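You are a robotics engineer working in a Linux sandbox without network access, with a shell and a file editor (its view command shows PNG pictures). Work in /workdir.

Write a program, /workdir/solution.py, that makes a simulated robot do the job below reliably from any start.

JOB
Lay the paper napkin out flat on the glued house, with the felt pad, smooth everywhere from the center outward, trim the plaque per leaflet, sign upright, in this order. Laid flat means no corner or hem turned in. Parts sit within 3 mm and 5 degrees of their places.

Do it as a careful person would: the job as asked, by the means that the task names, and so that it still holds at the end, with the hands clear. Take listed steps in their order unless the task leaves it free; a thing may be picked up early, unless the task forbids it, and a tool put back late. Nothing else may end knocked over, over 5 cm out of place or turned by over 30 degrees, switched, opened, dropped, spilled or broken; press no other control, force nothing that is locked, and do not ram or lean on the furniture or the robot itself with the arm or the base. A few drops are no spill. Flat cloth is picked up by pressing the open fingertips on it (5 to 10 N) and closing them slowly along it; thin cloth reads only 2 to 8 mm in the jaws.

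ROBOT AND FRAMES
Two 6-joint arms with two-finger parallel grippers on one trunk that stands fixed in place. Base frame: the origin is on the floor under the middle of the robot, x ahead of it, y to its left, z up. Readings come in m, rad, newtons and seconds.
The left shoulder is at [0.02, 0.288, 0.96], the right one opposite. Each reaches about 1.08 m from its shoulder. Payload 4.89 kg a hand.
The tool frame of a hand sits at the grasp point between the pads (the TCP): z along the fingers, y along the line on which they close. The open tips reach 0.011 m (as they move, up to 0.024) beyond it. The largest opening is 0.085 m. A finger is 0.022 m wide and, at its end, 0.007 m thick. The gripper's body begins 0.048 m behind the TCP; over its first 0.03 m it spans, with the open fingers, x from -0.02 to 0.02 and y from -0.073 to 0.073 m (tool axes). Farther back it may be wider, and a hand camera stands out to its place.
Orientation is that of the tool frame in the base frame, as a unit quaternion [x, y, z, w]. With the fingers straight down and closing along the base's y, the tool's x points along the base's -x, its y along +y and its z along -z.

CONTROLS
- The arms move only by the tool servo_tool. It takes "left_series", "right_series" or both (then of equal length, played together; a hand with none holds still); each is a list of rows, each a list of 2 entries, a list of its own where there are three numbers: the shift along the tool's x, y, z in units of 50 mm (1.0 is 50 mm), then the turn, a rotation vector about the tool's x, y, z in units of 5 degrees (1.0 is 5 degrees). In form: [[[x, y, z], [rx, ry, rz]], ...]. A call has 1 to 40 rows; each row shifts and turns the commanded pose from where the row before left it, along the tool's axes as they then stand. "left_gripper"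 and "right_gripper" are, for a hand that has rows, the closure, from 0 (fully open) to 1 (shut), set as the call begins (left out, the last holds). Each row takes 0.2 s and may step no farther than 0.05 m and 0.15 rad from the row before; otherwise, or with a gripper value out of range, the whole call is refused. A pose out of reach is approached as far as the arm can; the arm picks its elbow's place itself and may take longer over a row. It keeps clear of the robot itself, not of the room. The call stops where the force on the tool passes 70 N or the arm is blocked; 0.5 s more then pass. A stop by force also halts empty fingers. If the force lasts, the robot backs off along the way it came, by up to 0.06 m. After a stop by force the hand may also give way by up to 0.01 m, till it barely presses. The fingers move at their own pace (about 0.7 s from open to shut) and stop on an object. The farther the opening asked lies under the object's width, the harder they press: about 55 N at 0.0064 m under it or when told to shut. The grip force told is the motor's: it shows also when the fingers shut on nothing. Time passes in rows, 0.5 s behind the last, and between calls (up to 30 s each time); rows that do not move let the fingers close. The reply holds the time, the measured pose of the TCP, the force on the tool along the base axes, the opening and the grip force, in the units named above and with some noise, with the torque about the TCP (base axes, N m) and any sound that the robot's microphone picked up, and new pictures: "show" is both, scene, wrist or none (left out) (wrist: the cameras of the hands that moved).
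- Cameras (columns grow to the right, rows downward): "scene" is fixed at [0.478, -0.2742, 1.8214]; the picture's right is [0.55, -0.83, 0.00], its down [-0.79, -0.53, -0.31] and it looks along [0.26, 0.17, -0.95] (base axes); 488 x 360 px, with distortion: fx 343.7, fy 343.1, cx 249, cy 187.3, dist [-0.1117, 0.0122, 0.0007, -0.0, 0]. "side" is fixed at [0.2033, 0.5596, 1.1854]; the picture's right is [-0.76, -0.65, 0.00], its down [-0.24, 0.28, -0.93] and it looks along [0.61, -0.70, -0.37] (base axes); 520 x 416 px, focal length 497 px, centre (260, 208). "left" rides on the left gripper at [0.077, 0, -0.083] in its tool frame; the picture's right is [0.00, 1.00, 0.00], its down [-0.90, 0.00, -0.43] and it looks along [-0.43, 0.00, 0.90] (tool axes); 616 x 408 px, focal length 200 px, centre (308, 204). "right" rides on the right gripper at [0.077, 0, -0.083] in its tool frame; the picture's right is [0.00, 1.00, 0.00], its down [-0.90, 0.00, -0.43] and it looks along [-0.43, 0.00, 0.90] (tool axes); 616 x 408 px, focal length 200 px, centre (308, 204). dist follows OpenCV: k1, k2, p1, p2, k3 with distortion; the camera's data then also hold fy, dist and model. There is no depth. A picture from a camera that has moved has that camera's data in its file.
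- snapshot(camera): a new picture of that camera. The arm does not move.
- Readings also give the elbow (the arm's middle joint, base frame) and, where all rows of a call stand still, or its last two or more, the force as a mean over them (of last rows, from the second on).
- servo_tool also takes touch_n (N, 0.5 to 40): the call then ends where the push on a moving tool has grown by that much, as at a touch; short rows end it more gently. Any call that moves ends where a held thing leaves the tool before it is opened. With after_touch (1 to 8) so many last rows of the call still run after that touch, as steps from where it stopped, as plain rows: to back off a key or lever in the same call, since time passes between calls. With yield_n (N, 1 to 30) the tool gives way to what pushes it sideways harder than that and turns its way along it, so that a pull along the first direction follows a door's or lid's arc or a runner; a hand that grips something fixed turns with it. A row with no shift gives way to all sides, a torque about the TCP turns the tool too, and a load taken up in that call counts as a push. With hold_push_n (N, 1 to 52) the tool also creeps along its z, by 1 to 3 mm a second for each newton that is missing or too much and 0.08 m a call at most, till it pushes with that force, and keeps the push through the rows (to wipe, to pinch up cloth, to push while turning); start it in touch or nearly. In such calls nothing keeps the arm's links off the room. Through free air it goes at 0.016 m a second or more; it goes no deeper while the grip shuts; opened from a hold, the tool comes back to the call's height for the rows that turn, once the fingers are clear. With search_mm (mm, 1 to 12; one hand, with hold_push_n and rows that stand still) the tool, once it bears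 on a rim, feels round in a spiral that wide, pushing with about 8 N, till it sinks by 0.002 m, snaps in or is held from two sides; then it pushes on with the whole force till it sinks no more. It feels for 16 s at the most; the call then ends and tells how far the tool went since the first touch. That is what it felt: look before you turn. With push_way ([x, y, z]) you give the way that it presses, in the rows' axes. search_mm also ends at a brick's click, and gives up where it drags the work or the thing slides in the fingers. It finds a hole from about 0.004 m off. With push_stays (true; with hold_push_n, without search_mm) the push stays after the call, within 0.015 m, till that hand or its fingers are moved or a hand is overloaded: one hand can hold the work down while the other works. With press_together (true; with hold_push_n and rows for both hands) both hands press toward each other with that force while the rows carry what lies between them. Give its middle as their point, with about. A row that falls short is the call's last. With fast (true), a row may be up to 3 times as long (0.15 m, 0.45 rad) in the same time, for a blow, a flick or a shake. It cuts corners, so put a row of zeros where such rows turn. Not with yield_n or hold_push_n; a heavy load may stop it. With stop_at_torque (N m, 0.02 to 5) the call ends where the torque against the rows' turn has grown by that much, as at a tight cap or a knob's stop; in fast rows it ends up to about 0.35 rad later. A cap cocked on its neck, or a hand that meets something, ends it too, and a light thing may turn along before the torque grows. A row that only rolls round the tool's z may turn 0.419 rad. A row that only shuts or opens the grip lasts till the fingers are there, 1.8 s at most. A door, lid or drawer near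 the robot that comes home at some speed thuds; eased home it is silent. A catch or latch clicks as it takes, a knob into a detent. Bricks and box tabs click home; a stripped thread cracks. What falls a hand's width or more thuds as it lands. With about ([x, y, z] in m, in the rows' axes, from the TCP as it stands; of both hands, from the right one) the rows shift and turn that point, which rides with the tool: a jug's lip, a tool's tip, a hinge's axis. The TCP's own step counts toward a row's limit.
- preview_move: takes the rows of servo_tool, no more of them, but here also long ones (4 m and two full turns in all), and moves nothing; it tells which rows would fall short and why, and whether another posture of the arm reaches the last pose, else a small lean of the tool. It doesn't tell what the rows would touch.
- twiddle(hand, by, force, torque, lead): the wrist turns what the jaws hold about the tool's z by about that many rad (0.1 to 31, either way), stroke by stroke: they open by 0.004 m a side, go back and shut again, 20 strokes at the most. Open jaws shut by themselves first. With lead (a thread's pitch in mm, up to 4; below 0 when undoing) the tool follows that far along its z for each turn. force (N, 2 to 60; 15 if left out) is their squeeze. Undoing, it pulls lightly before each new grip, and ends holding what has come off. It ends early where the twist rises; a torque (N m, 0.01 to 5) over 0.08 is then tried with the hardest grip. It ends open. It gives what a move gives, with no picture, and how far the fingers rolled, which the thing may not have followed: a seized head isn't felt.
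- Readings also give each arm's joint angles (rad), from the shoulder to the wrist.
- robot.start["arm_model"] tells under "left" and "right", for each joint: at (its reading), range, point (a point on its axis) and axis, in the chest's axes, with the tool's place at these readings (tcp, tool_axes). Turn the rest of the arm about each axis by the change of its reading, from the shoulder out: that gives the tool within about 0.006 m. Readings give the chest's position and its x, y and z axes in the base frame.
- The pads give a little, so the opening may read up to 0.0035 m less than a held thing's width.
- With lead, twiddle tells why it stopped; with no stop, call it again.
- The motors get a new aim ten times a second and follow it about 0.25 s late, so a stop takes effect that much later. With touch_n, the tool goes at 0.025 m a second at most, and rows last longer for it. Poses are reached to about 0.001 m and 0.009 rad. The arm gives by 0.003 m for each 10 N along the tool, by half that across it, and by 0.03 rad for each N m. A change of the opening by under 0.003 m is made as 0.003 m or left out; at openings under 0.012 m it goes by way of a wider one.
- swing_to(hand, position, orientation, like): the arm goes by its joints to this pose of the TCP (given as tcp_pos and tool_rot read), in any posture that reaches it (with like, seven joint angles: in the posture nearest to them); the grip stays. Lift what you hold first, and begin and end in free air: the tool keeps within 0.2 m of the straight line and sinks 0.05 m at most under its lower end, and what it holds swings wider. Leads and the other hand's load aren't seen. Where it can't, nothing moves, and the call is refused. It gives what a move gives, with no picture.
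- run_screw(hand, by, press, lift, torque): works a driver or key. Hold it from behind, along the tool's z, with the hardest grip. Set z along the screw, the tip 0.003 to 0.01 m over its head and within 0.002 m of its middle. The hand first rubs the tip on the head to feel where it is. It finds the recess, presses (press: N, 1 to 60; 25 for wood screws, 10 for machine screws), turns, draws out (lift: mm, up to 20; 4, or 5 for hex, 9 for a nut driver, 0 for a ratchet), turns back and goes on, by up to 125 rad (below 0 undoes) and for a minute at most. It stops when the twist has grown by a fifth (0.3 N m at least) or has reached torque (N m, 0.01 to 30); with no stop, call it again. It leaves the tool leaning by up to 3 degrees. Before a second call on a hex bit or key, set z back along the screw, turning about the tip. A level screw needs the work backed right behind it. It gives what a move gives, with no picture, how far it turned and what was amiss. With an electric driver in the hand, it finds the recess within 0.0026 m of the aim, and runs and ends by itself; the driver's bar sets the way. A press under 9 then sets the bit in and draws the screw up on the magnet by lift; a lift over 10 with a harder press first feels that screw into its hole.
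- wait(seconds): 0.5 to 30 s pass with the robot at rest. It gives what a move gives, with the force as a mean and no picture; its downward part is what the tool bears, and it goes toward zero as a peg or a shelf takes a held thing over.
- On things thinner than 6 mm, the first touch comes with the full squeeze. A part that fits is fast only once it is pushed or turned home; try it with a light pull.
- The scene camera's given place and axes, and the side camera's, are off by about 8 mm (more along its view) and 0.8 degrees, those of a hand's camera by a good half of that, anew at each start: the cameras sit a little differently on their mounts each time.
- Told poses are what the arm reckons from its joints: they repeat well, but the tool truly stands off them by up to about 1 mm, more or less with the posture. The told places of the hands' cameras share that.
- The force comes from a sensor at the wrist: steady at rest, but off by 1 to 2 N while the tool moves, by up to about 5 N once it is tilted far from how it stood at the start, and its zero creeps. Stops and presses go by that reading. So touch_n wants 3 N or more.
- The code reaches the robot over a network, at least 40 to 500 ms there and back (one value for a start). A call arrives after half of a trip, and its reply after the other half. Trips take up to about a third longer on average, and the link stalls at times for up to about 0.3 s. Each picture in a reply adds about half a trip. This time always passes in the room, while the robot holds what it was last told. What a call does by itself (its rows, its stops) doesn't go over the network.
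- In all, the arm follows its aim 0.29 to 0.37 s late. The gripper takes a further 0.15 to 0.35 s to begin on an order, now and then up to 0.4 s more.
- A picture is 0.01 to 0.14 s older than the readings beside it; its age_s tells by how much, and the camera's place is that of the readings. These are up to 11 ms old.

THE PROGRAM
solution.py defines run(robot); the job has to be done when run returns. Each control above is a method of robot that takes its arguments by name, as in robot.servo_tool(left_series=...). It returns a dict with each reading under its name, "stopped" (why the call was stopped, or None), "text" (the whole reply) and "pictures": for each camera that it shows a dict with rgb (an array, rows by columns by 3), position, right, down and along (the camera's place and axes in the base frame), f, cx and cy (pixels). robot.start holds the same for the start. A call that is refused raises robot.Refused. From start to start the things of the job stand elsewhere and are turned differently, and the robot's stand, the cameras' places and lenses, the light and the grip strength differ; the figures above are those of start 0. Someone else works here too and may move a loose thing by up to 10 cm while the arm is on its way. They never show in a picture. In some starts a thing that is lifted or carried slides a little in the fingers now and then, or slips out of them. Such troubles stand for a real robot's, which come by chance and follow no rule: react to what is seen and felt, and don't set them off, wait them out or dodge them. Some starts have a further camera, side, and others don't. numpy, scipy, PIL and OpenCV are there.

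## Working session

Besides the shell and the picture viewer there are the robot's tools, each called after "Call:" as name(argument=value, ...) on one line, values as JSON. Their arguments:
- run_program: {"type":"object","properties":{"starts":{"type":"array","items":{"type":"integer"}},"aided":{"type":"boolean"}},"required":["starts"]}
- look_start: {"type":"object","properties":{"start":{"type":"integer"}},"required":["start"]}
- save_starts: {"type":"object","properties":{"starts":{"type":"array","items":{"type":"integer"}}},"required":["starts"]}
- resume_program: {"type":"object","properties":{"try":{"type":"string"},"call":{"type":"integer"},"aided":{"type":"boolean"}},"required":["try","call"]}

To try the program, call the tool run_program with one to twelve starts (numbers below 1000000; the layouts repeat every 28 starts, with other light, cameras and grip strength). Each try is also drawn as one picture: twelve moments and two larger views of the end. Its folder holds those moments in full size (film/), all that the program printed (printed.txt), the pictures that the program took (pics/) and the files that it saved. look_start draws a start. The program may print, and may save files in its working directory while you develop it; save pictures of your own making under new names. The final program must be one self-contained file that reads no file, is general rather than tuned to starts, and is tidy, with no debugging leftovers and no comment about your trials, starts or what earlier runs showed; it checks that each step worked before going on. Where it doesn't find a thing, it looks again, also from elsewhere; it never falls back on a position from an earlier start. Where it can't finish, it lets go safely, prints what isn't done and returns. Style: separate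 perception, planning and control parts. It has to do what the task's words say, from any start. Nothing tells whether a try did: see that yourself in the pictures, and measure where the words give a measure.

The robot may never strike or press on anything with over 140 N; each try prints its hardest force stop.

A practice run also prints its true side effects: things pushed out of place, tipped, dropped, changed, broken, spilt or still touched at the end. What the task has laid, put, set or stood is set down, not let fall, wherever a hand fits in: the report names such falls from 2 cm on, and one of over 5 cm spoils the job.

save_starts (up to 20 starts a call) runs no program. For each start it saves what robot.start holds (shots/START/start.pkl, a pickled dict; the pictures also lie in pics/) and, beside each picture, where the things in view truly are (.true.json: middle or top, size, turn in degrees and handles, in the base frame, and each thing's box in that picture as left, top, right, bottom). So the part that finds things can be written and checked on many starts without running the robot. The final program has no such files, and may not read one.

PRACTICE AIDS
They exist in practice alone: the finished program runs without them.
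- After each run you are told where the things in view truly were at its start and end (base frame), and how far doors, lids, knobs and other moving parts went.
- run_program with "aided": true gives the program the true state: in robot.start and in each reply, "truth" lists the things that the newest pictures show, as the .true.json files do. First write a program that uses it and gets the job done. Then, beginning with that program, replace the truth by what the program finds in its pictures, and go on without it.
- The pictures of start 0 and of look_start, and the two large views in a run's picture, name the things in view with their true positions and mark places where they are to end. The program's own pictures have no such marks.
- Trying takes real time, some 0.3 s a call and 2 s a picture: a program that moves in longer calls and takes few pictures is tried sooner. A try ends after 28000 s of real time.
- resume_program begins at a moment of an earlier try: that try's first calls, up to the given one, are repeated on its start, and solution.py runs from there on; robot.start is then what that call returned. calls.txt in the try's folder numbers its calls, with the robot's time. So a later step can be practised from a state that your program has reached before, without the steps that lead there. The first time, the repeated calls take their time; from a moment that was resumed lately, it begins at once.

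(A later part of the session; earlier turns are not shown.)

```bash
cd /workdir; cat src/f_arm.py src/g_work.py
```

```text
# ======================================================================================
# Control
# ======================================================================================

ROW_TIME = 0.2
STILL = [[0, 0, 0], [0, 0, 0]]


class Link:
    """The robot and its newest readings."""

    def __init__(self, robot):
        self.robot = robot
        self.readings = dict(robot.start)

    def servo(self, **arguments):
        try:
            reply = self.robot.servo_tool(**arguments)
        except self.robot.Refused as refusal:
            raise Trouble(f"a move was refused: {refusal}") from refusal
        self.readings.update(reply)
        return reply["stopped"] or ""


class Arm:
    """Moves one hand and takes pictures with its camera."""

    def __init__(self, link, side):
        start = link.robot.start
        self.link, self.side = link, side
        self.kinematics = Kinematics(start["arm_model"][side], np.array(start["chest position"]))
        self.eye = Eye(inverse(self.pose) @ camera_pose(start["pictures"][side]))
        self.grasp = None

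    def reading(self, name):
        return self.link.readings[f"{self.side}_{name}"]

    @property
    def pose(self):
        rotation = Rotation.from_quat(self.reading("tool_rot")).as_matrix()
        return pose_of(self.reading("tcp_pos"), rotation)

    @property
    def opening(self):
        return self.reading("width")

    @property
    def squeeze(self):
        return self.reading("finger_force")

    @property
    def holds(self):
        """Whether the fingers still press on something as wide as what they took."""
        width = self.grasp.width
        if self.grasp.light:
            return self.squeeze > 0.8 or self.opening > width - 0.25 * MM
        return max(width - 6 * MM, 0.8 * MM) < self.opening < width + 6 * MM

    @property
    def holds_lightly(self):
        return self.opening < self.grasp.width + 0.8 * MM and self.squeeze < 9

    @property
    def load(self):
        """What is in the hand, as a list of (shape, pose)."""
        return [(self.grasp.thing.shape, self.pose @ inverse(self.grasp.tool))] if self.grasp else []

    def look(self):
        picture = self.link.robot.snapshot(camera=self.side)["pictures"][self.side]
        return View(picture, self.eye, self.opening)

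    def rows_to(self, goal, speed):
        start = self.pose
        for count in itertools.count(int(distance(start, goal) / speed / ROW_TIME) + 1):
            poses = [self.kinematics.between(start, goal, k / count) for k in range(1, count + 1)]
            steps = [inverse(a) @ b for a, b in zip([start, *poses], poses)]
            if max(np.linalg.norm(turn_of(step)) for step in steps) < min(0.14, 0.06 + 0.6 * speed):
                return [[list(step[:3, 3] / 0.05), list(np.degrees(turn_of(step)) / 5)] for step in steps]

    def play(self, rows, opening=None, **options):
        """Runs the rows and tells whether they ended at a touch."""
        if opening is not None:
            options[self.side + "_gripper"] = float(np.clip(1 - opening / FULL_OPENING, 0, 1))
        for first in range(0, len(rows), 40):
            stopped = self.link.servo(**{self.side + "_series": rows[first:first + 40]}, **options)
            if self.grasp and not self.holds:
                raise Slipped(f"the {self.grasp.thing.shape.name} slipped from the {self.side} hand")
            if "left the tool" in stopped:
                return False
            if stopped and not {"touch_n", "search_mm"} & set(options):
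                raise Trouble(f"the {self.side} arm was stopped: {stopped}")
            if stopped:
                return True
        return False

    def move(self, goal, speed=0.2, opening=None, within=3 * MM):
        """Goes straight to a pose, and corrects what is left of the way if that is too much."""
        for attempt in range(3):
            there = distance(self.pose, goal) < within and angle_between(self.pose, goal) < 500 * within
            if there and (attempt or opening is None):
                return
            self.play(self.rows_to(goal, speed) + [STILL], opening)
        if distance(self.pose, goal) > 10 * MM:
            raise Trouble(f"the {self.side} arm doesn't get where it is sent")

    def rise(self, height, speed=0.08):
        self.move(raised(self.pose, height), speed)

    def set_opening(self, opening):
        """Opens or shuts the fingers; they are told again if they were halted on their way."""
        for _ in range(4):
            self.play([STILL] * 5, opening)
            if not self.link.readings["stopped"]:
                break

    def close_gently(self, width):
        """Shuts the fingers on a thing of that width with about 2 N; tells whether that worked."""
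        asked = width - 0.8 * MM
        for _ in range(6):
            self.set_opening(asked)
            note("gentle", "%.2f" % (asked / MM), self.opening, self.squeeze)
            if self.opening > width + 1 * MM:
                break
            if 1.0 < self.squeeze < 3.2:
                return True
            asked += 0.08 * MM * np.sign(self.squeeze - 2.0)
            self.set_opening(asked + 6 * MM)
        return False

    def feel_to(self, goal, force, speed=0.01):
        """Goes slowly toward a pose and tells whether something was touched on the way."""
        return self.play(self.rows_to(goal, speed), touch_n=force)

    def press(self, force, seconds, **options):
        """Presses straight down."""
        self.press_along(force, [STILL] * round(seconds / ROW_TIME), **options)

    def press_along(self, force, rows, **options):
        self.play(rows, hold_push_n=force, push_way=list(-self.pose[2, :3]), **options)


SWEEP = (("left", 0.62, 0.42, 8), ("right", 0.62, -0.12, 8), ("right", 0.76, -0.30, -8),
         ("right", 0.62, -0.48, 8), ("left", 0.76, 0.24, -8), ("left", 0.62, 0.06, 8))
ROUND_VIEWS = ((0.26, 0, 10), (0.20, -90, -5), (0.17, 0, 0), (0.20, 75, 15), (0.24, 170, -15))
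AWKWARD = 3.5  # the cost of a grasp from which a stopover is thought of


class Hands:
    """Finds things on the table, takes them and puts them down."""

    def __init__(self, robot):
        link = Link(robot)
        self.arms = {side: Arm(link, side) for side in HANDS}
        self.bench = self.planner = None

    # ---- Getting about

    def travel(self, arm, goal, opening=None, speed=0.2):
        widest = max(arm.opening, opening or 0)
        for pose in self.planner.route(arm.side, arm.pose, goal, widest, arm.grasp):
            upward = np.linalg.norm((pose - arm.pose)[:2, 3]) < 3 * MM
            arm.move(pose, min(speed, 0.1) if upward else speed, None if upward else opening)
        if opening is not None and abs(arm.opening - opening) > 3 * MM:
            arm.set_opening(opening)

    def park(self, side):
        if distance(self.arms[side].pose, PARKED[side]) > 0.02:
            self.travel(self.arms[side], PARKED[side])

    def alone(self, side):
        """The arm of a side, with the other one out of its way."""
        self.park(other_hand(side))
        return self.arms[side]

    # ---- Looking

    def sweep(self, attempt):
        """Views of the whole table from high above it, from other places at each attempt."""
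        views = []
        for side, x, y, lean in SWEEP:
            position = np.array([x, y, 1.13]) + attempt * np.array([-0.02, 0.05 * (-1) ** attempt, 0])
            self.arms[side].move(camera_at(position, 0, lean), opening=FULL_OPENING)
            views.append(self.arms[side].look())
        return views

    def survey(self):
        """Finds the plaque, learns from it how the cameras sit, and then finds everything else."""
        views, plaque = [], None
        kinematics = {side: arm.kinematics for side, arm in self.arms.items()}
        for attempt in range(3):
            views += self.sweep(attempt)
            plaque = plaque or self.measure_plaque(views)
            found = find_things(views, plaque["left"]) if plaque else []
            if len(found) == len(LOOSE):
                known = [(BOARD, plaque["left"]), (HOUSE, plaque["left"]), *found]
                self.bench = Bench(plaque, [Thing(*item) for item in found],
                                   *survey_clutter(views, known, plaque["left"]))
                self.planner = Planner(self.bench, kinematics)
                note([(t.shape.name[:4], truth_error(t.shape, t.pose)) for t in self.bench.loose])
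                return
        raise Trouble(f"{'not all of the kit' if plaque else 'no plaque'} was found")

    def measure_plaque(self, views):
        """The plaque's pose as each hand measures it, or None."""
        own = {side: [view for view in views if view.eye is arm.eye] for side, arm in self.arms.items()}
        for side, arm in self.arms.items():
            arm.eye.wood, arm.eye.error = table_tint(own[side]), np.eye(4)
        for house in sightings(HOUSE, views, WORKTOP, count=2):
            fits = {side: self.calibrate(self.arms[side], house.pose, own[side]) for side in HANDS}
            if all(fit.support > FOUND for fit in fits.values()):
                return {side: fit.pose for side, fit in fits.items()}
        return None

    def calibrate(self, arm, plaque, far_views):
        """Looks at the plaque from all round, and fits both its pose and that of the camera."""
        views, arm.eye.error = [], np.eye(4)
        other = self.arms[other_hand(arm.side)]
        if abs(other.pose[1, 3]) < 0.4:
            other.move(PARKED[other.side])
        for height, yaw, lean in ROUND_VIEWS:
            yaw *= -1 if arm.side == "left" else 1
            pose = viewpoint(arm.kinematics, plaque[:3, 3] + HOUSE_TOP * UP, height, yaw, lean)
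            if pose is not None:
                arm.move(pose)
                views.append(arm.look())
        house, board = (HOUSE, np.eye(4)), (BOARD, np.eye(4))
        fit = fit_pose([house], plaque, views, searches=(16, 8, 4, 2), calibrate=True)
        fit = fit_pose([house, board], fit.pose, views + far_views, searches=(4, 2, 2), calibrate=True)
        note("calib", arm.side, "%.2f" % fit.support, truth_error(HOUSE, fit.pose))
        return fit

    def look_on(self, point, height, side=None):
        """An arm and its view from above a point; the nearer arm unless one is asked for."""
        side = side or HANDS[int(point[1] < 0.04)]
        for side in (side, other_hand(side)):
            pose = viewpoint(self.arms[side].kinematics, point, height)
            if pose is not None:
                arm = self.alone(side)
                self.travel(arm, pose, None if arm.grasp else FULL_OPENING)
                return arm, arm.look()
        raise Trouble("a spot is out of sight")

    def locate(self, thing, side=None):
        """Measures from near by where a thing lies, and gives that view. If need be it is sought."""
        for attempt in range(5):
            expected = thing.pose
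            view = self.look_on(expected[:3, 3], 0.20 + 0.02 * attempt, side)[1]
            pose = find_again(thing.shape, [view], Area.around(expected[:3, 3], 0.16, 2 * MM),
                              self.bench.solids(but=thing))
            if pose is None:
                self.search(thing, attempt)
                side = None
                continue
            pose = nearest_turned([pose @ turn for turn in thing.shape.turns], expected)
            thing.pose = read_marking(thing.shape, pose, view)
            if distance(thing.pose, expected) < 40 * MM:
                return view
        raise Trouble(f"the {thing.shape.name} was not found")

    def search(self, thing, attempt):
        """Looks all over the table for a thing that isn't where it was thought to be."""
        for side in HANDS:
            self.park(side)
        pose = find_again(thing.shape, self.sweep(attempt % 3), WORKTOP, self.bench.solids())
        if pose is not None:
            thing.pose = pose

    def still_there(self, arm, thing):
        """Whether the hand's camera shows the thing where it was. If so, it is measured anew."""
        view = arm.look()
        fit = fit_pose([(thing.shape, np.eye(4))], thing.pose, [view], searches=(10, 5, 2, 2))
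        note("there", thing.shape.name, "%.2f" % fit.support, brief(inverse(thing.pose) @ fit.pose), truth_error(thing.shape, fit.pose))
        if fit.support < FOUND or distance(fit.pose, thing.pose) > 6 * MM:
            return False
        thing.pose = read_marking(DISC, fit.pose, view) if thing.shape is DISC else fit.pose
        return True

    def follow_plaque(self, side=None, height=0.21):
        """Measures the plaque anew from above it, for it slides easily. Gives its pose and the view."""
        for higher in (0, 0.03, -0.02, 0.06):
            top = self.bench.plaque["left"][:3, 3] + HOUSE_TOP * UP
            arm, view = self.look_on(top, height + higher, side)
            expected = self.bench.plaque[arm.side]
            fit = find_plaque(self.bench.assembly, expected, view, arm.load)
            note("follow", arm.side, "%.2f" % fit.support, brief(inverse(expected) @ fit.pose), truth_error(HOUSE, fit.pose), napkin_truth())
            if fit.support > FOUND:
                self.bench.move_plaque(arm.side, fit.pose)
                if distance(fit.pose, expected) < 50 * MM:
                    return fit.pose, view
        raise Trouble("the plaque was lost from sight")

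    # ---- Taking and putting down

    def persist(self, step, *arguments):
        """Does a step, and takes it up again when a thing slips."""
        for _ in range(5):
            try:
                return step(*arguments)
            except Slipped as mishap:
                print(f"{mishap}; trying again")
                note("SLIP", mishap)
                self.mind_losses()
        raise Trouble("things keep slipping")

    def mind_losses(self):
        """Notes where a thing has fallen from a hand, and brings that hand clear of it."""
        for arm in self.arms.values():
            if arm.grasp and not arm.holds:
                pose = arm.load[0][1]
                arm.grasp.thing.pose = upright(*pose[:2, 3], self.bench.floor_at(pose[:3, 3]), yaw_of(pose))
                self.let_go(arm, arm.grasp)

    def fetch(self, thing, aims):
        """The arm that has a thing in a grasp that suits one of the aims, after stopovers if need be."""
        for _ in range(7):
            for arm in self.arms.values():
                if arm.grasp and self.planner.best_aim(arm.grasp, aims)[0] < AWKWARD:
                    return arm
                if arm.grasp:
                    self.set_down(arm, self.planner.stopovers(thing, aims))
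            grasp = self.planner.transfer(thing, aims)[1]
            self.locate(thing, grasp and grasp.side)
            cost, direct = self.planner.transfer(thing, aims)
            stopovers = self.planner.stopovers(thing, aims) if cost > AWKWARD else []
            grasp = self.planner.transfer(thing, stopovers, limit=cost - 2.5)[1] or direct
            if not grasp:
                raise Trouble(f"there is no way to take the {thing.shape.name}")
            note("fetch", thing.shape.name, grasp.side, grasp.grip, "lean %.0f cost %.1f" % (np.degrees(np.arcsin(-grasp.tool[2, 0])), cost), "" if grasp is direct else "via")
            if self.take(grasp) and grasp is direct:
                return self.arms[grasp.side]
        raise Trouble(f"the {thing.shape.name} could not be taken")

    def take(self, grasp):
        """Takes a thing and lifts it a little. False if it has moved or wasn't caught."""
        arm, thing = self.alone(grasp.side), grasp.thing
        above = thing.shape.height - grasp.grip.tips * MM + 12 * MM
        self.travel(arm, raised(thing.pose @ grasp.tool, above), grasp.opening, 0.15)
        if self.still_there(arm, thing):
            arm.move(raised(thing.pose @ grasp.tool, above - 6 * MM), 0.03)
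            down = not arm.feel_to(thing.pose @ grasp.tool, 6, 0.025)
            if down and self.still_there(arm, thing) and self.grip(arm, grasp):
                if thing.origin is None:
                    thing.origin = thing.pose
                arm.rise(15 * MM, 0.05)
                self.check_hold(arm)
                return True
        self.let_go(arm, grasp)
        return False

    def grip(self, arm, grasp):
        """Shuts the fingers. In a light grasp they then have to come to rest on the pad's rim."""
        if not grasp.light:
            arm.set_opening(0)
        elif arm.close_gently(grasp.width):
            grasp.width = arm.opening
            arm.press(3, 1.6)
        else:
            return False
        note("grip", arm.opening, arm.squeeze, feel(arm, grasp.thing.pose @ grasp.tool))
        grasp.tool = inverse(grasp.thing.pose) @ arm.pose
        arm.grasp = grasp
        return arm.holds and (arm.holds_lightly or not grasp.light)

    def check_hold(self, arm):
        """Measures how the thing sits in the fingers, and gives the view that shows it."""
        view, grasp = arm.look(), arm.grasp
        fit = fit_held(grasp.thing.shape, view.tool @ inverse(grasp.tool), view)
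        note("  true", truth_error(grasp.thing.shape, fit.pose))
        if fit.support > FOUND:
            grasp.tool = inverse(fit.pose) @ view.tool
        return view

    def let_go(self, arm, grasp):
        arm.grasp = None
        arm.set_opening(grasp.opening)
        arm.rise(HOVER)

    def set_down(self, arm, aims):
        """Sets the thing in hand on the table, at the aim that suits its grasp best."""
        grasp = arm.grasp
        cost, aim = self.planner.best_aim(grasp, aims)
        if cost == np.inf:
            raise Trouble(f"there is nowhere to put the {grasp.thing.shape.name}")
        self.travel(arm, raised(aim.pose @ grasp.tool, 15 * MM), speed=0.12)
        self.check_hold(arm)
        arm.move(raised(aim.pose @ grasp.tool, 6 * MM), 0.04)
        arm.feel_to(raised(aim.pose @ grasp.tool, -10 * MM), 4)
        grasp.thing.pose = aim.pose
        self.let_go(arm, grasp)

    def withdraw(self):
        """Lowers whatever is still held till it rests, lets it go, and brings both hands clear."""
        for arm in self.arms.values() if self.planner else ():
            grasp = arm.grasp
            with suppress(Trouble):
                if grasp and grasp.thing.shape is not NAPKIN:
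                    self.set_down(arm, self.planner.resting_places(grasp.thing))
            with suppress(Trouble):
                if arm.grasp:
                    arm.grasp = None
                    arm.feel_to(raised(arm.pose, TABLE - arm.pose[2, 3]), 4, 0.025)
                    self.let_go(arm, grasp)
            with suppress(Trouble):
                self.park(arm.side)
```

```bash
cd /workdir; cat src/h_paper.py src/i_trim.py src/j_run.py; cat dev/debug.py dev/mk.sh dev/n.sh dev/ed.py dev/run_paper.py
```

```text
RUB = 4    # N, on the pad
HOLD = 6   # N, on the fingers that hold the napkin meanwhile


class Paperer:
    """Lays the napkin on the house and smooths it."""

    def __init__(self, hands):
        self.hands, self.bench, self.planner = hands, hands.bench, hands.planner
        self.plan = Smoothing(self.bench, self.planner.kinematics)
        (self.napkin,), (self.pad,) = self.bench.things(NAPKIN), self.bench.things(PAD)
        self.print = None
        self.lies = np.eye(4)  # the napkin's pose on the house
        self.flat = False

    def lies_within(self, offset, turn):
        """Whether the napkin is flat, and its centre and its turn are that near to the house's."""
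        centre = upright(*self.plan.CENTRE)
        return (self.flat and distance(self.lies @ centre, centre) < offset
                and abs(yaw_of(self.lies)) < turn)

    def inspect(self, side=None):
        """Measures how the napkin lies on the house, from a second place if it looks creased."""
        for height in (0.21, 0.24):
            plaque, view = self.hands.follow_plaque(side, height)
            top = raised(plaque, HOUSE_TOP)
            fit = self.print.find(view, top)
            self.napkin.pose, self.lies = fit.pose, inverse(top) @ fit.pose
            self.flat = fit.support > 0.5 and self.print.flaw(view, fit.pose) < 0.7
            note("PRINT", "%.2f flaw %.2f" % (fit.support, self.print.flaw(view, fit.pose)), brief(self.lies))
            if self.flat:
                break
        return fit.support > 0.35

    # ---- Laying

    def lay(self):
        """Lays the napkin, and lays it anew if it comes to lie askew or creased."""
        for _ in range(4):
            self.draw_in()
            side = self.hands.persist(self.spread)
            self.bench.loose.remove(self.napkin)
            if not self.inspect(side):
                self.bench.loose.append(self.napkin)
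            elif self.lies_within(15 * MM, 12):
                self.draw_in()
                self.true_up(side, 2 * MM, 2.5)
                if self.lies_within(4 * MM, 5):
                    return
        raise Trouble("the napkin doesn't come to lie flat on the house")

    def draw_in(self):
        """Draws the plaque a little nearer if upright hands don't reach all of the house."""
        for _ in range(3):
            shift = self.planner.plaque_shift()
            if shift is None:
                return
            side, touching = self.planner.pull(shift)
            arm, clear = self.hands.alone(side), -12 * MM * unit(shift)
            self.hands.travel(arm, raised(shifted(touching, clear), HOVER), opening=0.0)
            if not arm.feel_to(shifted(touching, clear), 4, 0.025):
                arm.feel_to(shifted(touching, shift), 25, 0.015)
                note("draw", shift / MM, feel(arm, shifted(touching, shift)))
                arm.move(shifted(arm.pose, clear / 2), 0.03)
            arm.rise(HOVER)
            self.hands.follow_plaque(side)

    def spread(self):
        """Lifts the napkin by its tip and draws it over the house. Gives the side that did it."""
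        grasp, (lifted, *way) = self.pick_up()
        arm = self.hands.arms[grasp.side]
        for pose, speed in zip((lifted, *way[:-1]), (0.1, 0.1, 0.05, 0.05)):
            arm.move(pose, speed)
        arm.move(way[-1], 0.05, within=0.7 * MM)
        arm.feel_to(raised(way[-1], -18 * MM), 3)
        arm.press(4, 0.6)
        arm.grasp = None
        for opening in (GATHER / 2, GATHER):
            arm.press(4, 0.6, opening=opening)
        arm.rise(HOVER, 0.05)
        return arm.side

    def pick_up(self):
        """Pinches the napkin, wherever it lies. Gives the grasp and the way onto the house."""
        for _ in range(5):
            on_table = self.napkin in self.bench.loose
            if on_table:
                view = self.hands.locate(self.napkin, "left")
                self.print = self.print or Print(view, self.napkin.pose)
            grasp, way = self.planner.pinch(self.napkin)
            if self.pinch(self.hands.alone(grasp.side), grasp, on_table):
                if not on_table:
                    self.bench.loose.append(self.napkin)
                return grasp, way
        raise Trouble("the napkin could not be picked up")

    def pinch(self, arm, grasp, on_table):
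        """Gathers a fold of the napkin between the fingertips; tells whether they have it."""
        self.hands.travel(arm, raised(self.napkin.pose @ grasp.tool, 45 * MM), GATHER, 0.15)
        for height in (9 * MM, 6 * MM):
            if on_table and not self.hands.still_there(arm, self.napkin):
                arm.rise(HOVER)
                return False
            arm.move(raised(self.napkin.pose @ grasp.tool, height), 0.05, within=0.7 * MM)
        arm.feel_to(raised(self.napkin.pose @ grasp.tool, -10 * MM), 3)
        arm.press(5, 1.2)
        for opening in (GATHER * 2 / 3, GATHER / 3, 0):
            arm.press(5, 0.6, opening=opening)
        arm.grasp = grasp
        note("pinch", arm.side, arm.opening, feel(arm, self.napkin.pose @ grasp.tool))
        if not arm.holds:
            self.hands.let_go(arm, grasp)
        return arm.grasp is not None

    def true_up(self, side, offset, turn):
        """Slides the napkin with two fingertips till it matches the house."""
        for _ in range(4):
            if self.lies_within(offset, turn) or not self.flat:
                return
            arm, plaque, end = self.hands.alone(side), self.bench.plaque[side], self.plan.nudging(side)
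            start = plaque @ self.lies @ inverse(plaque) @ end
            self.lay_fingers(arm, start)
            arm.press(RUB, 0.8)
            arm.press_along(RUB, arm.rows_to(end @ inverse(start) @ arm.pose, 0.004) + [STILL] * 2)
            note("shift", feel(arm, end))
            arm.rise(HOVER, 0.05)
            self.inspect(side)

    def lay_fingers(self, arm, pose):
        """Sets the spread fingertips on the napkin."""
        self.hands.travel(arm, raised(pose, HOVER), SPREAD, 0.15)
        arm.move(raised(pose, 7 * MM), 0.05, within=1 * MM)
        if not arm.feel_to(raised(pose, -10 * MM), 3):
            raise Trouble("the fingers don't meet the house")

    # ---- Smoothing

    def smooth(self):
        """Pats the middle down, rubs each half from the centre outward, and puts the pad back."""
        dabs = self.plan.dabs("left")
        for side in HANDS:
            self.hands.persist(self.smooth_half, side, dabs, self.plan.strokes(side))
        self.hands.persist(self.put_pad_back)
        self.inspect("left")
        self.true_up("left", 3 * MM, 4)
        if not self.lies_within(6 * MM, 6):
            raise Trouble("the napkin didn't stay flat and in place")

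    def smooth_half(self, side, dabs, strokes):
        """One hand's turn with the pad. Spots are struck off the two lists as they are done."""
        arm = self.hands.fetch(self.pad, self.plan.aims(side))
        self.bring_over(arm)
        self.pat(arm, dabs)
        self.rub(arm, strokes)
        note("half", self.inspect(side))

    def put_pad_back(self):
        aims = [Aim(self.pad.origin)]
        self.hands.set_down(self.hands.fetch(self.pad, aims), aims)

    def hand_at(self, arm, spot):
        """The pose of the hand when the pad in it rests on a spot of the house."""
        pad = self.plan.pad_at(arm.side, spot)
        return nearest_turned([pad @ turn @ arm.grasp.tool for turn in PAD.turns],
                              pose_of(rotation=hand_down(0)))

    def bring_over(self, arm):
        self.hands.travel(arm, raised(self.hand_at(arm, self.plan.CENTRE), HOVER), speed=0.12)
        self.hands.check_hold(arm)

    def touch_down(self, arm, pose, hop):
        """Comes down on the napkin from a little above, and makes sure that the pad isn't wedged."""
        arm.move(raised(pose, hop), 0.1)
        arm.move(raised(pose, 3 * MM), 0.05)
        arm.press(RUB, 1.4)
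        if not arm.holds_lightly:
            arm.grasp.light = False
            arm.rise(hop)
            raise Slipped("the felt pad has jammed in the fingers")

    def pat(self, arm, spots):
        while spots:
            self.touch_down(arm, self.hand_at(arm, spots[0]), 20 * MM)
            note("dab", spots[0] / MM, feel(arm, self.hand_at(arm, spots[0])), arm.squeeze)
            spots.pop(0)
            arm.rise(20 * MM)

    def rub(self, arm, ends):
        """Strokes from the centre to each end while the other hand keeps the napkin from sliding."""
        holder = self.hands.arms[other_hand(arm.side)]
        aside = raised(self.hand_at(arm, self.plan.CENTRE + 0.07 * self.plan.toward(arm.side)), HOVER)
        arm.move(aside, 0.1)
        try:
            self.lay_fingers(holder, self.plan.holding(holder.side))
            holder.press(HOLD, 1.0, push_stays=True)
            while ends:
                self.stroke(arm, ends[0])
                note("stroke", ends[0] / MM, np.array(holder.reading("ft_force")), holder.look() and napkin_truth())
                ends.pop(0)
            arm.move(aside, 0.1)
        finally:
            holder.rise(HOVER, 0.05)
            self.hands.park(holder.side)

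    def stroke(self, arm, end):
        for _ in range(3):
            start, finish = self.hand_at(arm, self.plan.CENTRE), self.hand_at(arm, end)
            self.touch_down(arm, start, 15 * MM)
            goal = shifted(arm.pose, (finish - arm.pose)[:3, 3] * (1 - UP))
            arm.press_along(RUB, arm.rows_to(goal, 0.022))
            short = distance(arm.pose, goal)
            note("   ", feel(arm, finish), arm.squeeze)
            arm.rise(15 * MM)
            if short < 8 * MM:
                return
        raise Trouble("a stroke of the pad doesn't get to the rim")


class Trimmer:
    """Pushes the trimmings onto their pegs."""

    def __init__(self, hands):
        self.hands, self.bench, self.planner = hands, hands.bench, hands.planner

    def aims(self, shape, place, side="left"):
        return aims_at(shape, self.bench.plaque[side] @ place)

    def fit(self, shape, place):
        """Puts the handiest part of a shape in a place, and looks whether it sits there."""
        aims = self.aims(shape, place)
        thing = min(self.bench.things(shape), key=lambda thing: self.planner.transfer(thing, aims)[0])
        for _ in range(3):
            side = self.hands.persist(self.push_on, thing, place)
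            if side and self.sits(shape, place, side):
                self.bench.loose.remove(thing)
                self.bench.fitted.append((shape, place))
                return
        raise Trouble(f"the {shape.name} doesn't go into its place")

    def sits(self, shape, place, side):
        """Whether a part is seen in its place, from one height or another."""
        for height in (0.21, 0.17):
            plaque, view = self.hands.follow_plaque(side, height)
            fit = fit_pose([(shape, np.eye(4))], plaque @ place, [view], searches=(6, 4, 2, 2))
            pose = read_marking(SIGN, fit.pose, view) if shape is SIGN else fit.pose
            note("FITTED", shape.name, "%.2f" % fit.support, brief(inverse(plaque @ place) @ pose), truth_place(shape, place))
            if (fit.support > FOUND and distance(pose, plaque @ place) < 3 * MM
                    and angle_between(pose, plaque @ place) < 5):
                return True
        return False

    def push_on(self, thing, place):
        """Gives the side of the hand that got the part home; else it is laid aside for a new grasp."""
        arm = self.hands.fetch(thing, self.aims(thing.shape, place))
        for _ in range(3):
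            if self.insert(arm, place):
                thing.pose = self.bench.plaque[arm.side] @ place
                self.hands.let_go(arm, arm.grasp)
                return arm.side
            arm.rise(HOVER, 0.04)
            self.hands.follow_plaque(arm.side)
        self.hands.set_down(arm, self.planner.stopovers(thing, self.aims(thing.shape, place)))
        return None

    def seat(self, arm, place, planned):
        """The pose of the hand when the part in it is in a place, turned about as planned."""
        aims = self.aims(arm.grasp.thing.shape, place, arm.side)
        return nearest_turned([aim.pose for aim in aims], planned) @ arm.grasp.tool

    def insert(self, arm, place):
        """Lowers the part in hand onto its pegs and presses it home; tells whether it went."""
        shape = arm.grasp.thing.shape
        planned = self.planner.best_aim(arm.grasp, self.aims(shape, place, arm.side))[1].pose
        beside = self.planner.way_in(shape, place) @ place
        self.hands.travel(arm, raised(self.seat(arm, beside, planned), HOVER), speed=0.12)
        view = self.hands.check_hold(arm)
        plaque = fit_pose(self.bench.assembly, self.bench.plaque[arm.side], [view], searches=(8, 4, 2, 2), blockers=arm.load)
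        note("near", "%.2f" % plaque.support, brief(inverse(self.bench.plaque[arm.side]) @ plaque.pose))
        seat, above = self.seat(arm, place, planned), self.seat(arm, beside, planned)
        arm.move(raised(above, HOVER - 4 * MM), 0.03, within=1 * MM)
        if arm.feel_to(raised(above, PEG_HEIGHT + 5 * MM), 4, 0.02):
            note("bump", feel(arm, seat))
            return False
        arm.move(raised(seat, PEG_HEIGHT + 4 * MM), 0.02, within=0.5 * MM)
        arm.feel_to(seat, 4)
        note("touch", feel(arm, seat))
        for search in ({}, {"search_mm": 4}):
            arm.press(12, 1.6, **search)
            note("press", search, feel(arm, seat))
            if arm.pose[2, 3] < seat[2, 3] + 4 * MM:
                arm.press(3, 1.0)
                return True
        return False


def run(robot):
    """Does the steps of the job in their order, and tells which are left if one of them fails."""
    hands = Hands(robot)
    left = ["laying the napkin", "smoothing it", *(f"fitting the {shape.name}" for shape, _ in PLACES)]
    try:
        hands.survey()
        paperer, trimmer = Paperer(hands), Trimmer(hands)
        steps = [paperer.lay, paperer.smooth, *(partial(trimmer.fit, *place) for place in PLACES)]
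        for step in steps:
            step()
            left.pop(0)
    except Trouble as trouble:
        print(f"Stopped: {trouble}. Not done: {', '.join(left)}.")
        note("TROUBLE", trouble)
    else:
        print("The napkin is laid and smoothed, and the plaque is trimmed.")
    hands.withdraw()
import pickle
np.set_printoptions(precision=1,suppress=True,linewidth=200)
TRUTH={}; LOG=[]; CLOCK=[0]; NOTES=open('notes.txt','w')
NAMES={'chimney':CHIMNEY,'roof slat':SLAT,'flat tree':TREE,'star':STAR,'snowflake disc':DISC,'noel sign':SIGN,'felt pad':PAD,'plaque':HOUSE,'paper napkin':NAPKIN}
def note(*a): print('%4.0f p%d'%(CLOCK[0],len(LOG)),*a,file=NOTES,flush=True)
def brief(d): return '(%.1f %.1f %.1f | %.1f %.1f %.1f)'%(*d[:3,3]*1e3,*np.degrees(turn_of(d)))
def truth_pose(t):
    sh=NAMES[t['name']]
    if sh is NAPKIN:
        C=np.array(t['own_corners']); d=C[1]+C[2]-C[0]-C[3]; yaw=np.degrees(np.arctan2(d[1],d[0]))
        return upright(*C[:,:2].mean(0),C[:,2].min(),yaw)@upright(0,0.030)
    off=(sh.outline.max(0)+sh.outline.min(0))/2 if sh is not HOUSE else np.zeros(2)
    return upright(*t['centre'][:2],t['foot_top_z'][0],t['yaw'])@upright(*-off)
def truth_error(shape,pose):
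    T=[t for t in TRUTH.get('now',[]) if NAMES.get(t['name']) is shape]
    if not T: return ''
    t=min(T,key=lambda t:distance(truth_pose(t),pose)); d=inverse(truth_pose(t))@pose; per=360/shape.symmetry
    return '[%.1f %.1f %.1f yaw%.1f tilt%s]'%(*(pose-truth_pose(t))[:3,3]*1e3,(yaw_of(d)+per/2)%per-per/2,t.get('tilt'))
def truth_place(shape,place):
    return truth_error(shape,truth_pose(TRUTH['plaque'])@place) if 'plaque' in TRUTH else ''
def napkin_truth():
    T=[t for t in TRUTH.get('now',[]) if t['name']=='paper napkin']
    if not T or 'plaque' not in TRUTH: return ''
    t=T[0]; P=truth_pose(TRUTH['plaque']); Q=transform(inverse(P),t['own_corners'])*1e3; d=inverse(P)@truth_pose(t)
    return 'nap d%s rot%.0f L%s z%s top%.0f open%s'%(d[:2,3]*1e3,yaw_of(d),np.round(np.linalg.norm(Q-np.roll(Q,-1,0),axis=1)-108).astype(int),np.round(Q[:,2]-38).astype(int),t['top_z']*1e3-778,t['lies_open'])
def feel(arm,seat):
    r=arm.link.readings; snd=[l for l in r['text'].split('\n') if 'sound' in l or 'click' in l or 'heard' in l]
    return '%s rot%.1f F%s %s'%((arm.pose-seat)[:3,3]*1e3,angle_between(arm.pose,seat),np.array(arm.reading('ft_force')),snd or '')
class Spy:
    def __init__(s,r): s.r=r; s.start=r.start; s.Refused=r.Refused; s.see(r.start)
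    def see(s,r):
        if r.get('truth'):
            TRUTH['now']=r['truth']
            for t in r['truth']:
                if t['name']=='plaque': TRUTH['plaque']=t
        CLOCK[0]=r.get('clock',CLOCK[0]); return r
    def snapshot(s,**k): return s.see(s.r.snapshot(**k))
    def servo_tool(s,**k):
        r=s.see(s.r.servo_tool(**k))
        if r['stopped'] and 'as much as' not in r['stopped']: note('STOP',r['stopped'])
        if 'thud' in r['text']: note('THUD')
        return r
_look=Arm.look
def look(self):
    v=_look(self); LOG.append(dict(side=self.side,rgb=cv2.imencode('.png',v.rgb.astype(np.uint8))[1],told=v.told,f=v.focal,c=v.centre,opening=v.opening,truth=TRUTH.get('now'),eye=self.eye.__dict__,
        held=self.grasp and (self.grasp.thing.shape.name,self.grasp.tool.copy()))); return v
Arm.look=look
_run=run
def run(robot):
    try: _run(Spy(robot))
    finally: pickle.dump(LOG,open('log.pkl','wb'))
#!/bin/bash
# mk.sh [MAIN] : development build
cd /workdir && cat src/[a-y]_*.py $1 dev/debug.py > solution.py && python3 -c "import solution" && echo built
#!/bin/bash
# n.sh RUNGLOB PATTERN : compact notes
for d in /workdir/runs/$1; do echo "== $(basename $d)"; grep -E "$2" $d/notes.txt | sed -E 's/follow (l|r)[a-z]+ ([0-9.]+) \([^)]*\) \[[^]]*\]/\1 \2/; s/ 0\.0 \| -?0\.0 -?0\.0//; s/  +/ /g; s/\[ /[/g' | cut -c1-${3:-140}; done
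def sub(f,a,b,n=1):
    f='/workdir/src/'+f; s=open(f).read(); assert s.count(a)>=1,(f,a); open(f,'w').write(s.replace(a,b) if n==0 else s.replace(a,b,n))
def cut(f,a,b,new=''):
    f='/workdir/src/'+f; s=open(f).read(); i=s.index(a); j=s.index(b,i+1) if b else len(s); open(f,'w').write(s[:i]+new+s[j:])
def run(robot):
    hands=Hands(robot); hands.survey(); p=Paperer(hands)
    try: p.lay(); p.smooth()
    except Trouble as t: note('TROUBLE',t)
```

```bash
cd /workdir; ls runs | tail -8; cat dev/show.py dev/crop.py dev/nap.py; dev/n.sh '065*start10' 'fetch|held|true|near|bump|touch|press|FITTED|SLIP|STOP|again|grip|follow|there' 170 | tail -50
```

```text
061_start15
062_start5
063_start5
064_start15
064_start2
065_start10
065_start13
065_start7
exec(open('/workdir/dev/lib.py').read())
V=logviews(sys.argv[1]); ims=[]
for p in map(int,sys.argv[3:]):
    v=V[p-1]; th=[(SHAPES[v.held[0]],v.tool@inverse(v.held[1]))] if v.held else []
    im=overlay(v,th,1,False); cv2.putText(im,'p%d'%p,(5,20),0,0.6,(0,255,0),2); ims.append(im)
sheet(ims,int(sys.argv[2]))
exec(open('/workdir/dev/lib.py').read())
# crop.py cols scale RUN:p,p : raw crops round the house
ims=[]; s=float(sys.argv[2])
for a in sys.argv[3:]:
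    r,ps=a.split(':'); V=logviews(r)
    for p in map(int,ps.split(',')):
        v=V[p-1 if p>0 else p]; T=[truth_pose(t) for t in v.truth if t['name']=='plaque'][0]
        q=v.project(transform(T,HOUSE.corners)); lo=np.maximum(q.min(0)-10,0).astype(int); hi=(q.max(0)+10).astype(int)
        im=cv2.resize(v.rgb[lo[1]:hi[1],lo[0]:hi[0],::-1].astype(np.uint8),None,fx=s,fy=s,interpolation=cv2.INTER_CUBIC)
        cv2.putText(im,'%s p%d'%(r,p),(3,14),0,0.45,(0,255,0),1); ims.append(im)
sheet(ims,int(sys.argv[1]))
exec(open('/workdir/dev/lib.py').read())
# nap.py cols RUN:p,p,p RUN:p ... : the house top seen from above
area=Area((-.075,-.1),(.075,.1),0.5*MM); ims=[]
for a in sys.argv[2:]:
    r,ps=a.split(':'); V=logviews(r)
    for p in map(int,ps.split(',')):
        v=V[p-1 if p>0 else p]; T=[truth_pose(t) for t in v.truth if t['name']=='plaque'][0]
        im=sample(v.rgb,v.pixels_of(area,T@upright(z=.0385)))[...,::-1].astype(np.uint8).copy()
        cv2.polylines(im,[np.int32(area.index(GABLE))],True,(255,0,255),1); im=im[::-1].copy()
        cv2.putText(im,'%s p%d'%(r,p),(3,14),0,0.45,(0,255,0),1); ims.append(im)
sheet(ims,int(sys.argv[1]))
 660 p71 again roof slat None [('0.57', '[2.5 -0.3 0.0 yaw-0.2 tilt0]'), ('0.29', '[-53.6 -117.2 0.0 yaw60.2 tilt0]')]
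 660 p71 fetch roof slat right Grip(x=0, y=0, yaw=0, width=14, tips=22.5, cost=0.0) lean -0 cost 0.1 
 662 p72 there roof slat 0.66 (0.3 0.3 -0.0) [2.2 -0.6 0.0 yaw-0.2 tilt0]
 666 p73 there roof slat 0.66 (0.1 0.0 -0.0) [2.2 -0.6 0.0 yaw-0.2 tilt0]
 668 p73 grip 0.0141 43.4 [0.2 0.9 -0.2] rot0.4 F[-0.5 -0.2 0.3] 
 670 p74 held roof slat 0.84 0.86 (0.1 -0.4 -0.0 | -0.0 -0.0 0.5) (-0.8 -0.7 -1.9 | -0.2 0.8 0.8)
 670 p74 true [1.9 -0.6 -0.3 yaw0.1 tilt0]
 678 p75 held roof slat 0.52 0.60 (6.3 -0.2 -0.0 | -0.0 0.0 -0.1) (2.7 -0.2 -0.8 | -0.5 -3.1 -0.8)
 678 p75 true [0.2 1.2 5.4 yaw-0.8 tilt1]
 678 p75 near 0.57 (-0.4 -0.1 -0.1)
 682 p75 bump [-0.5 -4.3 14. ] rot0.3 F[-0.2 0. 0.2] 
 686 p76 r 0.60 nap d[-0.4 -0.7] rot-1 L[-2 -8 -20 -3] z[0 0 3 2] top8 open0.96
 690 p77 held roof slat 0.55 0.59 (0.5 -0.0 -0.1) (0.7 -0.1 0.5 | -0.2 0.1 -0.2)
 690 p77 true [-0.0 1.7 7.5 yaw-0.9 tilt4]
 690 p77 near 0.56 (-0.2 0.0 -0.1)
 694 p77 bump [-0.2 -4.3 13.7] rot0.5 F[0.2 0. 0.7] 
 698 p78 r 0.58 nap d[-0.4 -0.7] rot-1 L[-2 -8 -20 -3] z[0 0 3 2] top8 open0.96
 702 p79 held roof slat 0.49 0.55 (5.2 -0.2 0.6) (1.1 0.0 -1.8 | -0.1 -0.6 -0.2)
 702 p79 true [-3.7 5.2 9.4 yaw-0.1 tilt3]
 702 p79 near 0.57 (-0.0 0.4 -0.1)
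 705 p79 STOP stopped in row 3 (right hand): the held thing left the tool; the commanded pose is now the measured one
 705 p79 SLIP the roof slat slipped from the right hand
 717 p80 again roof slat None []
 717 p80 again roof slat 0 [('0.23', '[-5.9 0.2 0.0 yaw0.6 tilt90]'), ('0.21', '[3.5 42.2 0.0 yaw-178.4 tilt90]')]
 717 p80 again roof slat 1 [('0.12', '[91.6 13.9 20.0 yaw132.6 tilt90]')]
 739 p86 again roof slat None [('0.05', '[-175.3 -590.2 -18.0 yaw-56.8 tilt90]'), ('0.03', '[-127.6 -652.5 -18.0 yaw-147.5 tilt90]')]
 739 p86 again roof slat 0 [('0.36', '[3.6 1.0 0.0 yaw-0.3 tilt0]'), ('0.34', '[-4.8 1.8 0.0 yaw1.3 tilt90]')]
 739 p86 again roof slat 1 []
 749 p87 again roof slat None []
 749 p87 again roof slat 0 [('0.33', '[-11.1 -10.9 0.0 yaw-180.0 tilt0]'), ('0.24', '[-6.4 -2.1 0.0 yaw-179.6 tilt90]')]
 749 p87 again roof slat 1 []
 768 p93 again roof slat None [('0.09', '[-188.7 -566.2 -18.0 yaw-43.0 tilt90]'), ('0.01', '[-158.8 -658.7 -18.0 yaw-140.9 tilt90]')]
 768 p93 again roof slat 0 [('0.35', '[-6.6 2.4 0.0 yaw-0.6 tilt90]')]
 768 p93 again roof slat 1 []
 777 p94 again roof slat None []
 777 p94 again roof slat 0 [('0.31', '[-6.9 -8.1 0.0 yaw-0.3 tilt0]'), ('0.24', '[-6.3 -2.6 0.0 yaw-179.6 tilt90]')]
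 777 p94 again roof slat 1 []
 797 p100 again roof slat None [('0.04', '[-145.7 -639.1 -18.0 yaw-132.8 tilt90]'), ('0.04', '[-167.6 -627.6 -18.0 yaw-68.1 tilt90]')]
 797 p100 again roof slat 0 [('0.45', '[-1.2 -0.1 0.0 yaw-179.6 tilt90]')]
 804 p101 again roof slat None []
 804 p101 again roof slat 0 [('0.31', '[-10.0 -1.9 0.0 yaw-179.7 tilt90]')]
 804 p101 again roof slat 1 []
 824 p107 again roof slat None [('0.10', '[-175.0 -572.8 -18.0 yaw96.0 tilt90]'), ('0.02', '[-131.7 -660.6 -18.0 yaw-136.4 tilt90]')]
 824 p107 again roof slat 0 [('0.41', '[3.0 0.9 0.0 yaw-0.2 tilt0]'), ('0.34', '[-5.3 2.3 0.0 yaw1.0 tilt90]')]
 832 p108 again roof slat None []
 832 p108 again roof slat 0 [('0.28', '[-2.0 -2.1 0.0 yaw0.2 tilt90]')]
 832 p108 again roof slat 1 []
 854 p114 again roof slat None [('0.06', '[-183.9 -566.7 -18.0 yaw-49.8 tilt90]'), ('0.01', '[-151.6 -660.7 -18.0 yaw-138.4 tilt90]')]
 854 p114 again roof slat 0 [('0.35', '[-5.4 0.0 0.0 yaw179.7 tilt90]')]
 854 p114 again roof slat 1 []
```

```bash
cd /workdir; dev/n.sh '065*start7' 'follow|dab|stroke|^ *[0-9]+ p[0-9]+     |gentle|grip|shift|PRINT' 170 | tail -64
```

```text
 79 p17 r 0.83 nap d[5. 221.] rot-90 L[0 0 0 0] z[-38 -38 -38 -37] top-35 open1.0
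 95 p18 r 0.83 nap d[4. 212.] rot-90 L[0 0 0 0] z[-38 -38 -38 -37] top-35 open1.0
 150 p22 l 0.76 nap d[1. 1.4] rot4 L[0 -1 -5 1] z[0 0 0 0] top9 open1.0
 150 p22 PRINT 0.53 flaw 0.62 (2.0 0.1 2.7)
 161 p22 shift [1.3 0.1 1. ] rot0.3 F[0.2 0. 3.4] 
 166 p23 l 0.72 nap d[0.3 0.5] rot3 L[0 0 -6 -1] z[0 0 1 11] top12 open1.0
 166 p23 PRINT 0.62 flaw 0.45 (1.0 0.0 0.0)
 178 p26 gentle 27.20 0.028 0.9
 182 p26 gentle 27.12 0.028 3.0
 184 p26 grip 0.028 2.6 [0.7 -0.3 -0.9] rot0.4 F[-0.4 0.1 2.8] 
 196 p28 dab [0. -12.] [0.2 -0.7 0.1] rot0.4 F[-0.3 0.2 4. ] 2.6
 202 p28 dab [-21.5 -19.3] [1. -0.3 -0.3] rot0.4 F[-1.1 0.4 3.6] 3.1
 208 p28 dab [21.5 3. ] [-0.5 -0.3 -0.3] rot0.4 F[-0.5 0.3 3.7] 3.0
 214 p28 dab [-21.5 3. ] [-0.2 -0.6 -0.3] rot0.3 F[-0.8 0.2 3.3] 3.0
 220 p28 dab [10.8 15. ] [0.6 -0.3 0.5] rot0.3 F[-1. 0.6 4.7] 2.7
 226 p28 dab [-10.8 15. ] [0.3 -0.4 -0. ] rot0.3 F[-0.4 0.8 4.2] 3.2
 232 p28 dab [-21.5 -41.5] [0.4 0.5 -0.2] rot0.3 F[-0.9 0.6 4.1] 2.6
 239 p28 dab [0. 27.] [0.2 0.5 0.2] rot0.2 F[-1.2 0.5 4.2] 3.0
 261 p28 [0.1 -0.2 -0.2] rot0.1 F[0. -2.1 3.6] 2.8
 262 p29 stroke [0. 66.] [-5.2 0.1 5.6] nap d[1.6 1. ] rot2 L[0 0 -9 1] z[0 4 2 10] top10 open1.0
 272 p29 [0.3 -1.4 -0.2] rot0.2 F[-0.9 -1.5 2.9] 2.5
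 273 p30 stroke [14.3 50. ] [-3.2 0. 6.9] nap d[1.6 1. ] rot2 L[0 0 -9 1] z[0 5 2 10] top10 open1.0
 281 p30 [-0.5 -1.2 -0.1] rot0.3 F[-0.1 -2.2 2.9] 2.6
 282 p31 stroke [-14.3 50. ] [-5.1 0.5 5.3] nap d[1.2 0.7] rot3 L[0 -2 -10 -1] z[0 7 4 1] top8 open1.0
 291 p31 [-0.9 -0.4 -0.1] rot0.3 F[-1.1 -2.8 3.6] 3.0
 293 p32 stroke [28.7 34. ] [-5.2 0.7 5.4] nap d[5.2 -1.6] rot4 L[-2 -4 -28 -13] z[9 7 3 16] top16 open0.86
 302 p32 [0.3 -0.9 -0.1] rot0.4 F[1. -2.1 2.6] 2.4
 303 p33 stroke [-28.7 34. ] [-4. 2.3 7.1] nap d[3.9 0.5] rot3 L[-3 -6 -23 -9] z[9 10 4 0] top10 open0.89
 311 p33 [-1.1 -1.6 -0.2] rot0.2 F[-1.6 -1.8 3.8] 2.9
 312 p34 stroke [43. 18.] [-5.5 -0.9 7. ] nap d[4.2 0.5] rot3 L[-2 -5 -23 -9] z[9 10 2 0] top10 open0.89
 320 p34 [1.4 -0.8 -0.4] rot0.2 F[1.6 -1.8 4.5] 2.7
 321 p35 stroke [-43. 18.] [-5.5 0.2 4.8] nap d[4. 0.7] rot3 L[-3 -7 -24 -9] z[8 11 3 2] top11 open0.89
 330 p36 l 0.69 nap d[5.4 2. ] rot1 L[-3 -6 -24 -13] z[19 4 3 1] top19 open0.86
 330 p36 PRINT 0.35 flaw 0.60 (-14.2 10.0 -22.5)
 332 p37 l 0.73 nap d[5.4 2. ] rot1 L[-3 -6 -24 -13] z[19 4 3 1] top19 open0.86
 332 p37 PRINT 0.34 flaw 0.58 (-13.9 10.3 -22.0)
 361 p41 gentle 27.20 0.028 2.1
 364 p41 grip 0.028 2.0 [-0. -0.8 -1.6] rot0.5 F[-1.4 0.2 2.3] 
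 392 p43 [0.7 2. -0.1] rot0.5 F[-0.6 1.8 4. ] 1.3
 393 p44 stroke [-14.3 -71. ] [-1.5 -2.5 6.8] nap d[3.9 0.7] rot4 L[-7 -10 -25 -8] z[5 4 2 1] top12 open0.85
 401 p44 [-0.4 1.6 -0.3] rot0.3 F[-1.2 2.5 3.2] 1.2
 403 p45 stroke [14.3 -71. ] [-1.8 -2.5 6.1] nap d[4. 0.2] rot3 L[-10 -7 -26 -9] z[10 4 4 1] top10 open0.84
 412 p45 [-0.4 0.4 -0.3] rot0.3 F[-1.2 1.6 3.4] 1.4
 414 p46 stroke [43. -71.] [-1.3 -3.2 5. ] nap d[3.7 -0. ] rot3 L[-10 -6 -26 -9] z[10 4 3 1] top10 open0.84
 423 p46 [1.5 0.3 -0.3] rot0.4 F[0. 2. 3.8] 1.6
 424 p47 stroke [-43. -71.] [-1.7 -2.3 5.8] nap d[3.4 -0.8] rot3 L[-8 -6 -27 -8] z[3 4 3 1] top8 open0.83
 432 p47 [-1.5 1. -0.4] rot0.3 F[-2.3 1.4 3.5] 1.7
 433 p48 stroke [43. -41.3] [-1.2 -2.5 5.7] nap d[3.6 -0.5] rot3 L[-8 -6 -27 -9] z[3 4 3 1] top7 open0.82
 441 p48 [0.2 0.5 -0.5] rot0.6 F[0.1 1.3 3.4] 1.7
 442 p49 stroke [-43. -41.3] [-1.5 -2.7 5.8] nap d[3.8 -0.3] rot3 L[-8 -6 -27 -10] z[3 4 3 1] top6 open0.82
 450 p49 [-0.7 0.1 -0.3] rot0.2 F[-2.8 0.8 4.2] 1.7
 451 p50 stroke [43. -18.] [-1.6 -2.7 6.1] nap d[3.7 -0.3] rot3 L[-8 -8 -29 -9] z[4 4 3 1] top6 open0.82
 459 p50 [0.8 -0.1 -0.5] rot0.4 F[1.1 1.3 3.4] 1.7
 460 p51 stroke [-43. -18.] [-1.5 -2.6 6.9] nap d[3.9 -0. ] rot3 L[-8 -8 -29 -10] z[7 4 3 1] top7 open0.82
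 470 p52 r 0.76 nap d[3.9 -0. ] rot3 L[-8 -8 -29 -10] z[7 4 4 1] top7 open0.82
 470 p52 PRINT 0.31 flaw 0.69 (-13.8 10.9 -23.2)
 472 p53 r 0.77 nap d[3.9 -0. ] rot3 L[-8 -8 -29 -10] z[7 4 4 1] top7 open0.82
 472 p53 PRINT 0.31 flaw 0.69 (-13.3 11.0 -23.5)
 498 p57 gentle 27.20 0.028 1.8
 501 p57 grip 0.028 1.7 [-0.2 -0.3 -0.7] rot0.4 F[-0.4 0.6 2.6] 
 514 p60 l 0.72 nap d[3.9 -0. ] rot3 L[-8 -8 -29 -10] z[7 4 4 1] top7 open0.82
 514 p60 PRINT 0.32 flaw 0.71 (-15.8 9.6 -25.5)
 516 p61 l 0.73 nap d[3.9 -0. ] rot3 L[-8 -8 -29 -10] z[7 4 4 1] top7 open0.82
 516 p61 PRINT 0.32 flaw 0.59 (-14.3 9.7 -23.2)
```

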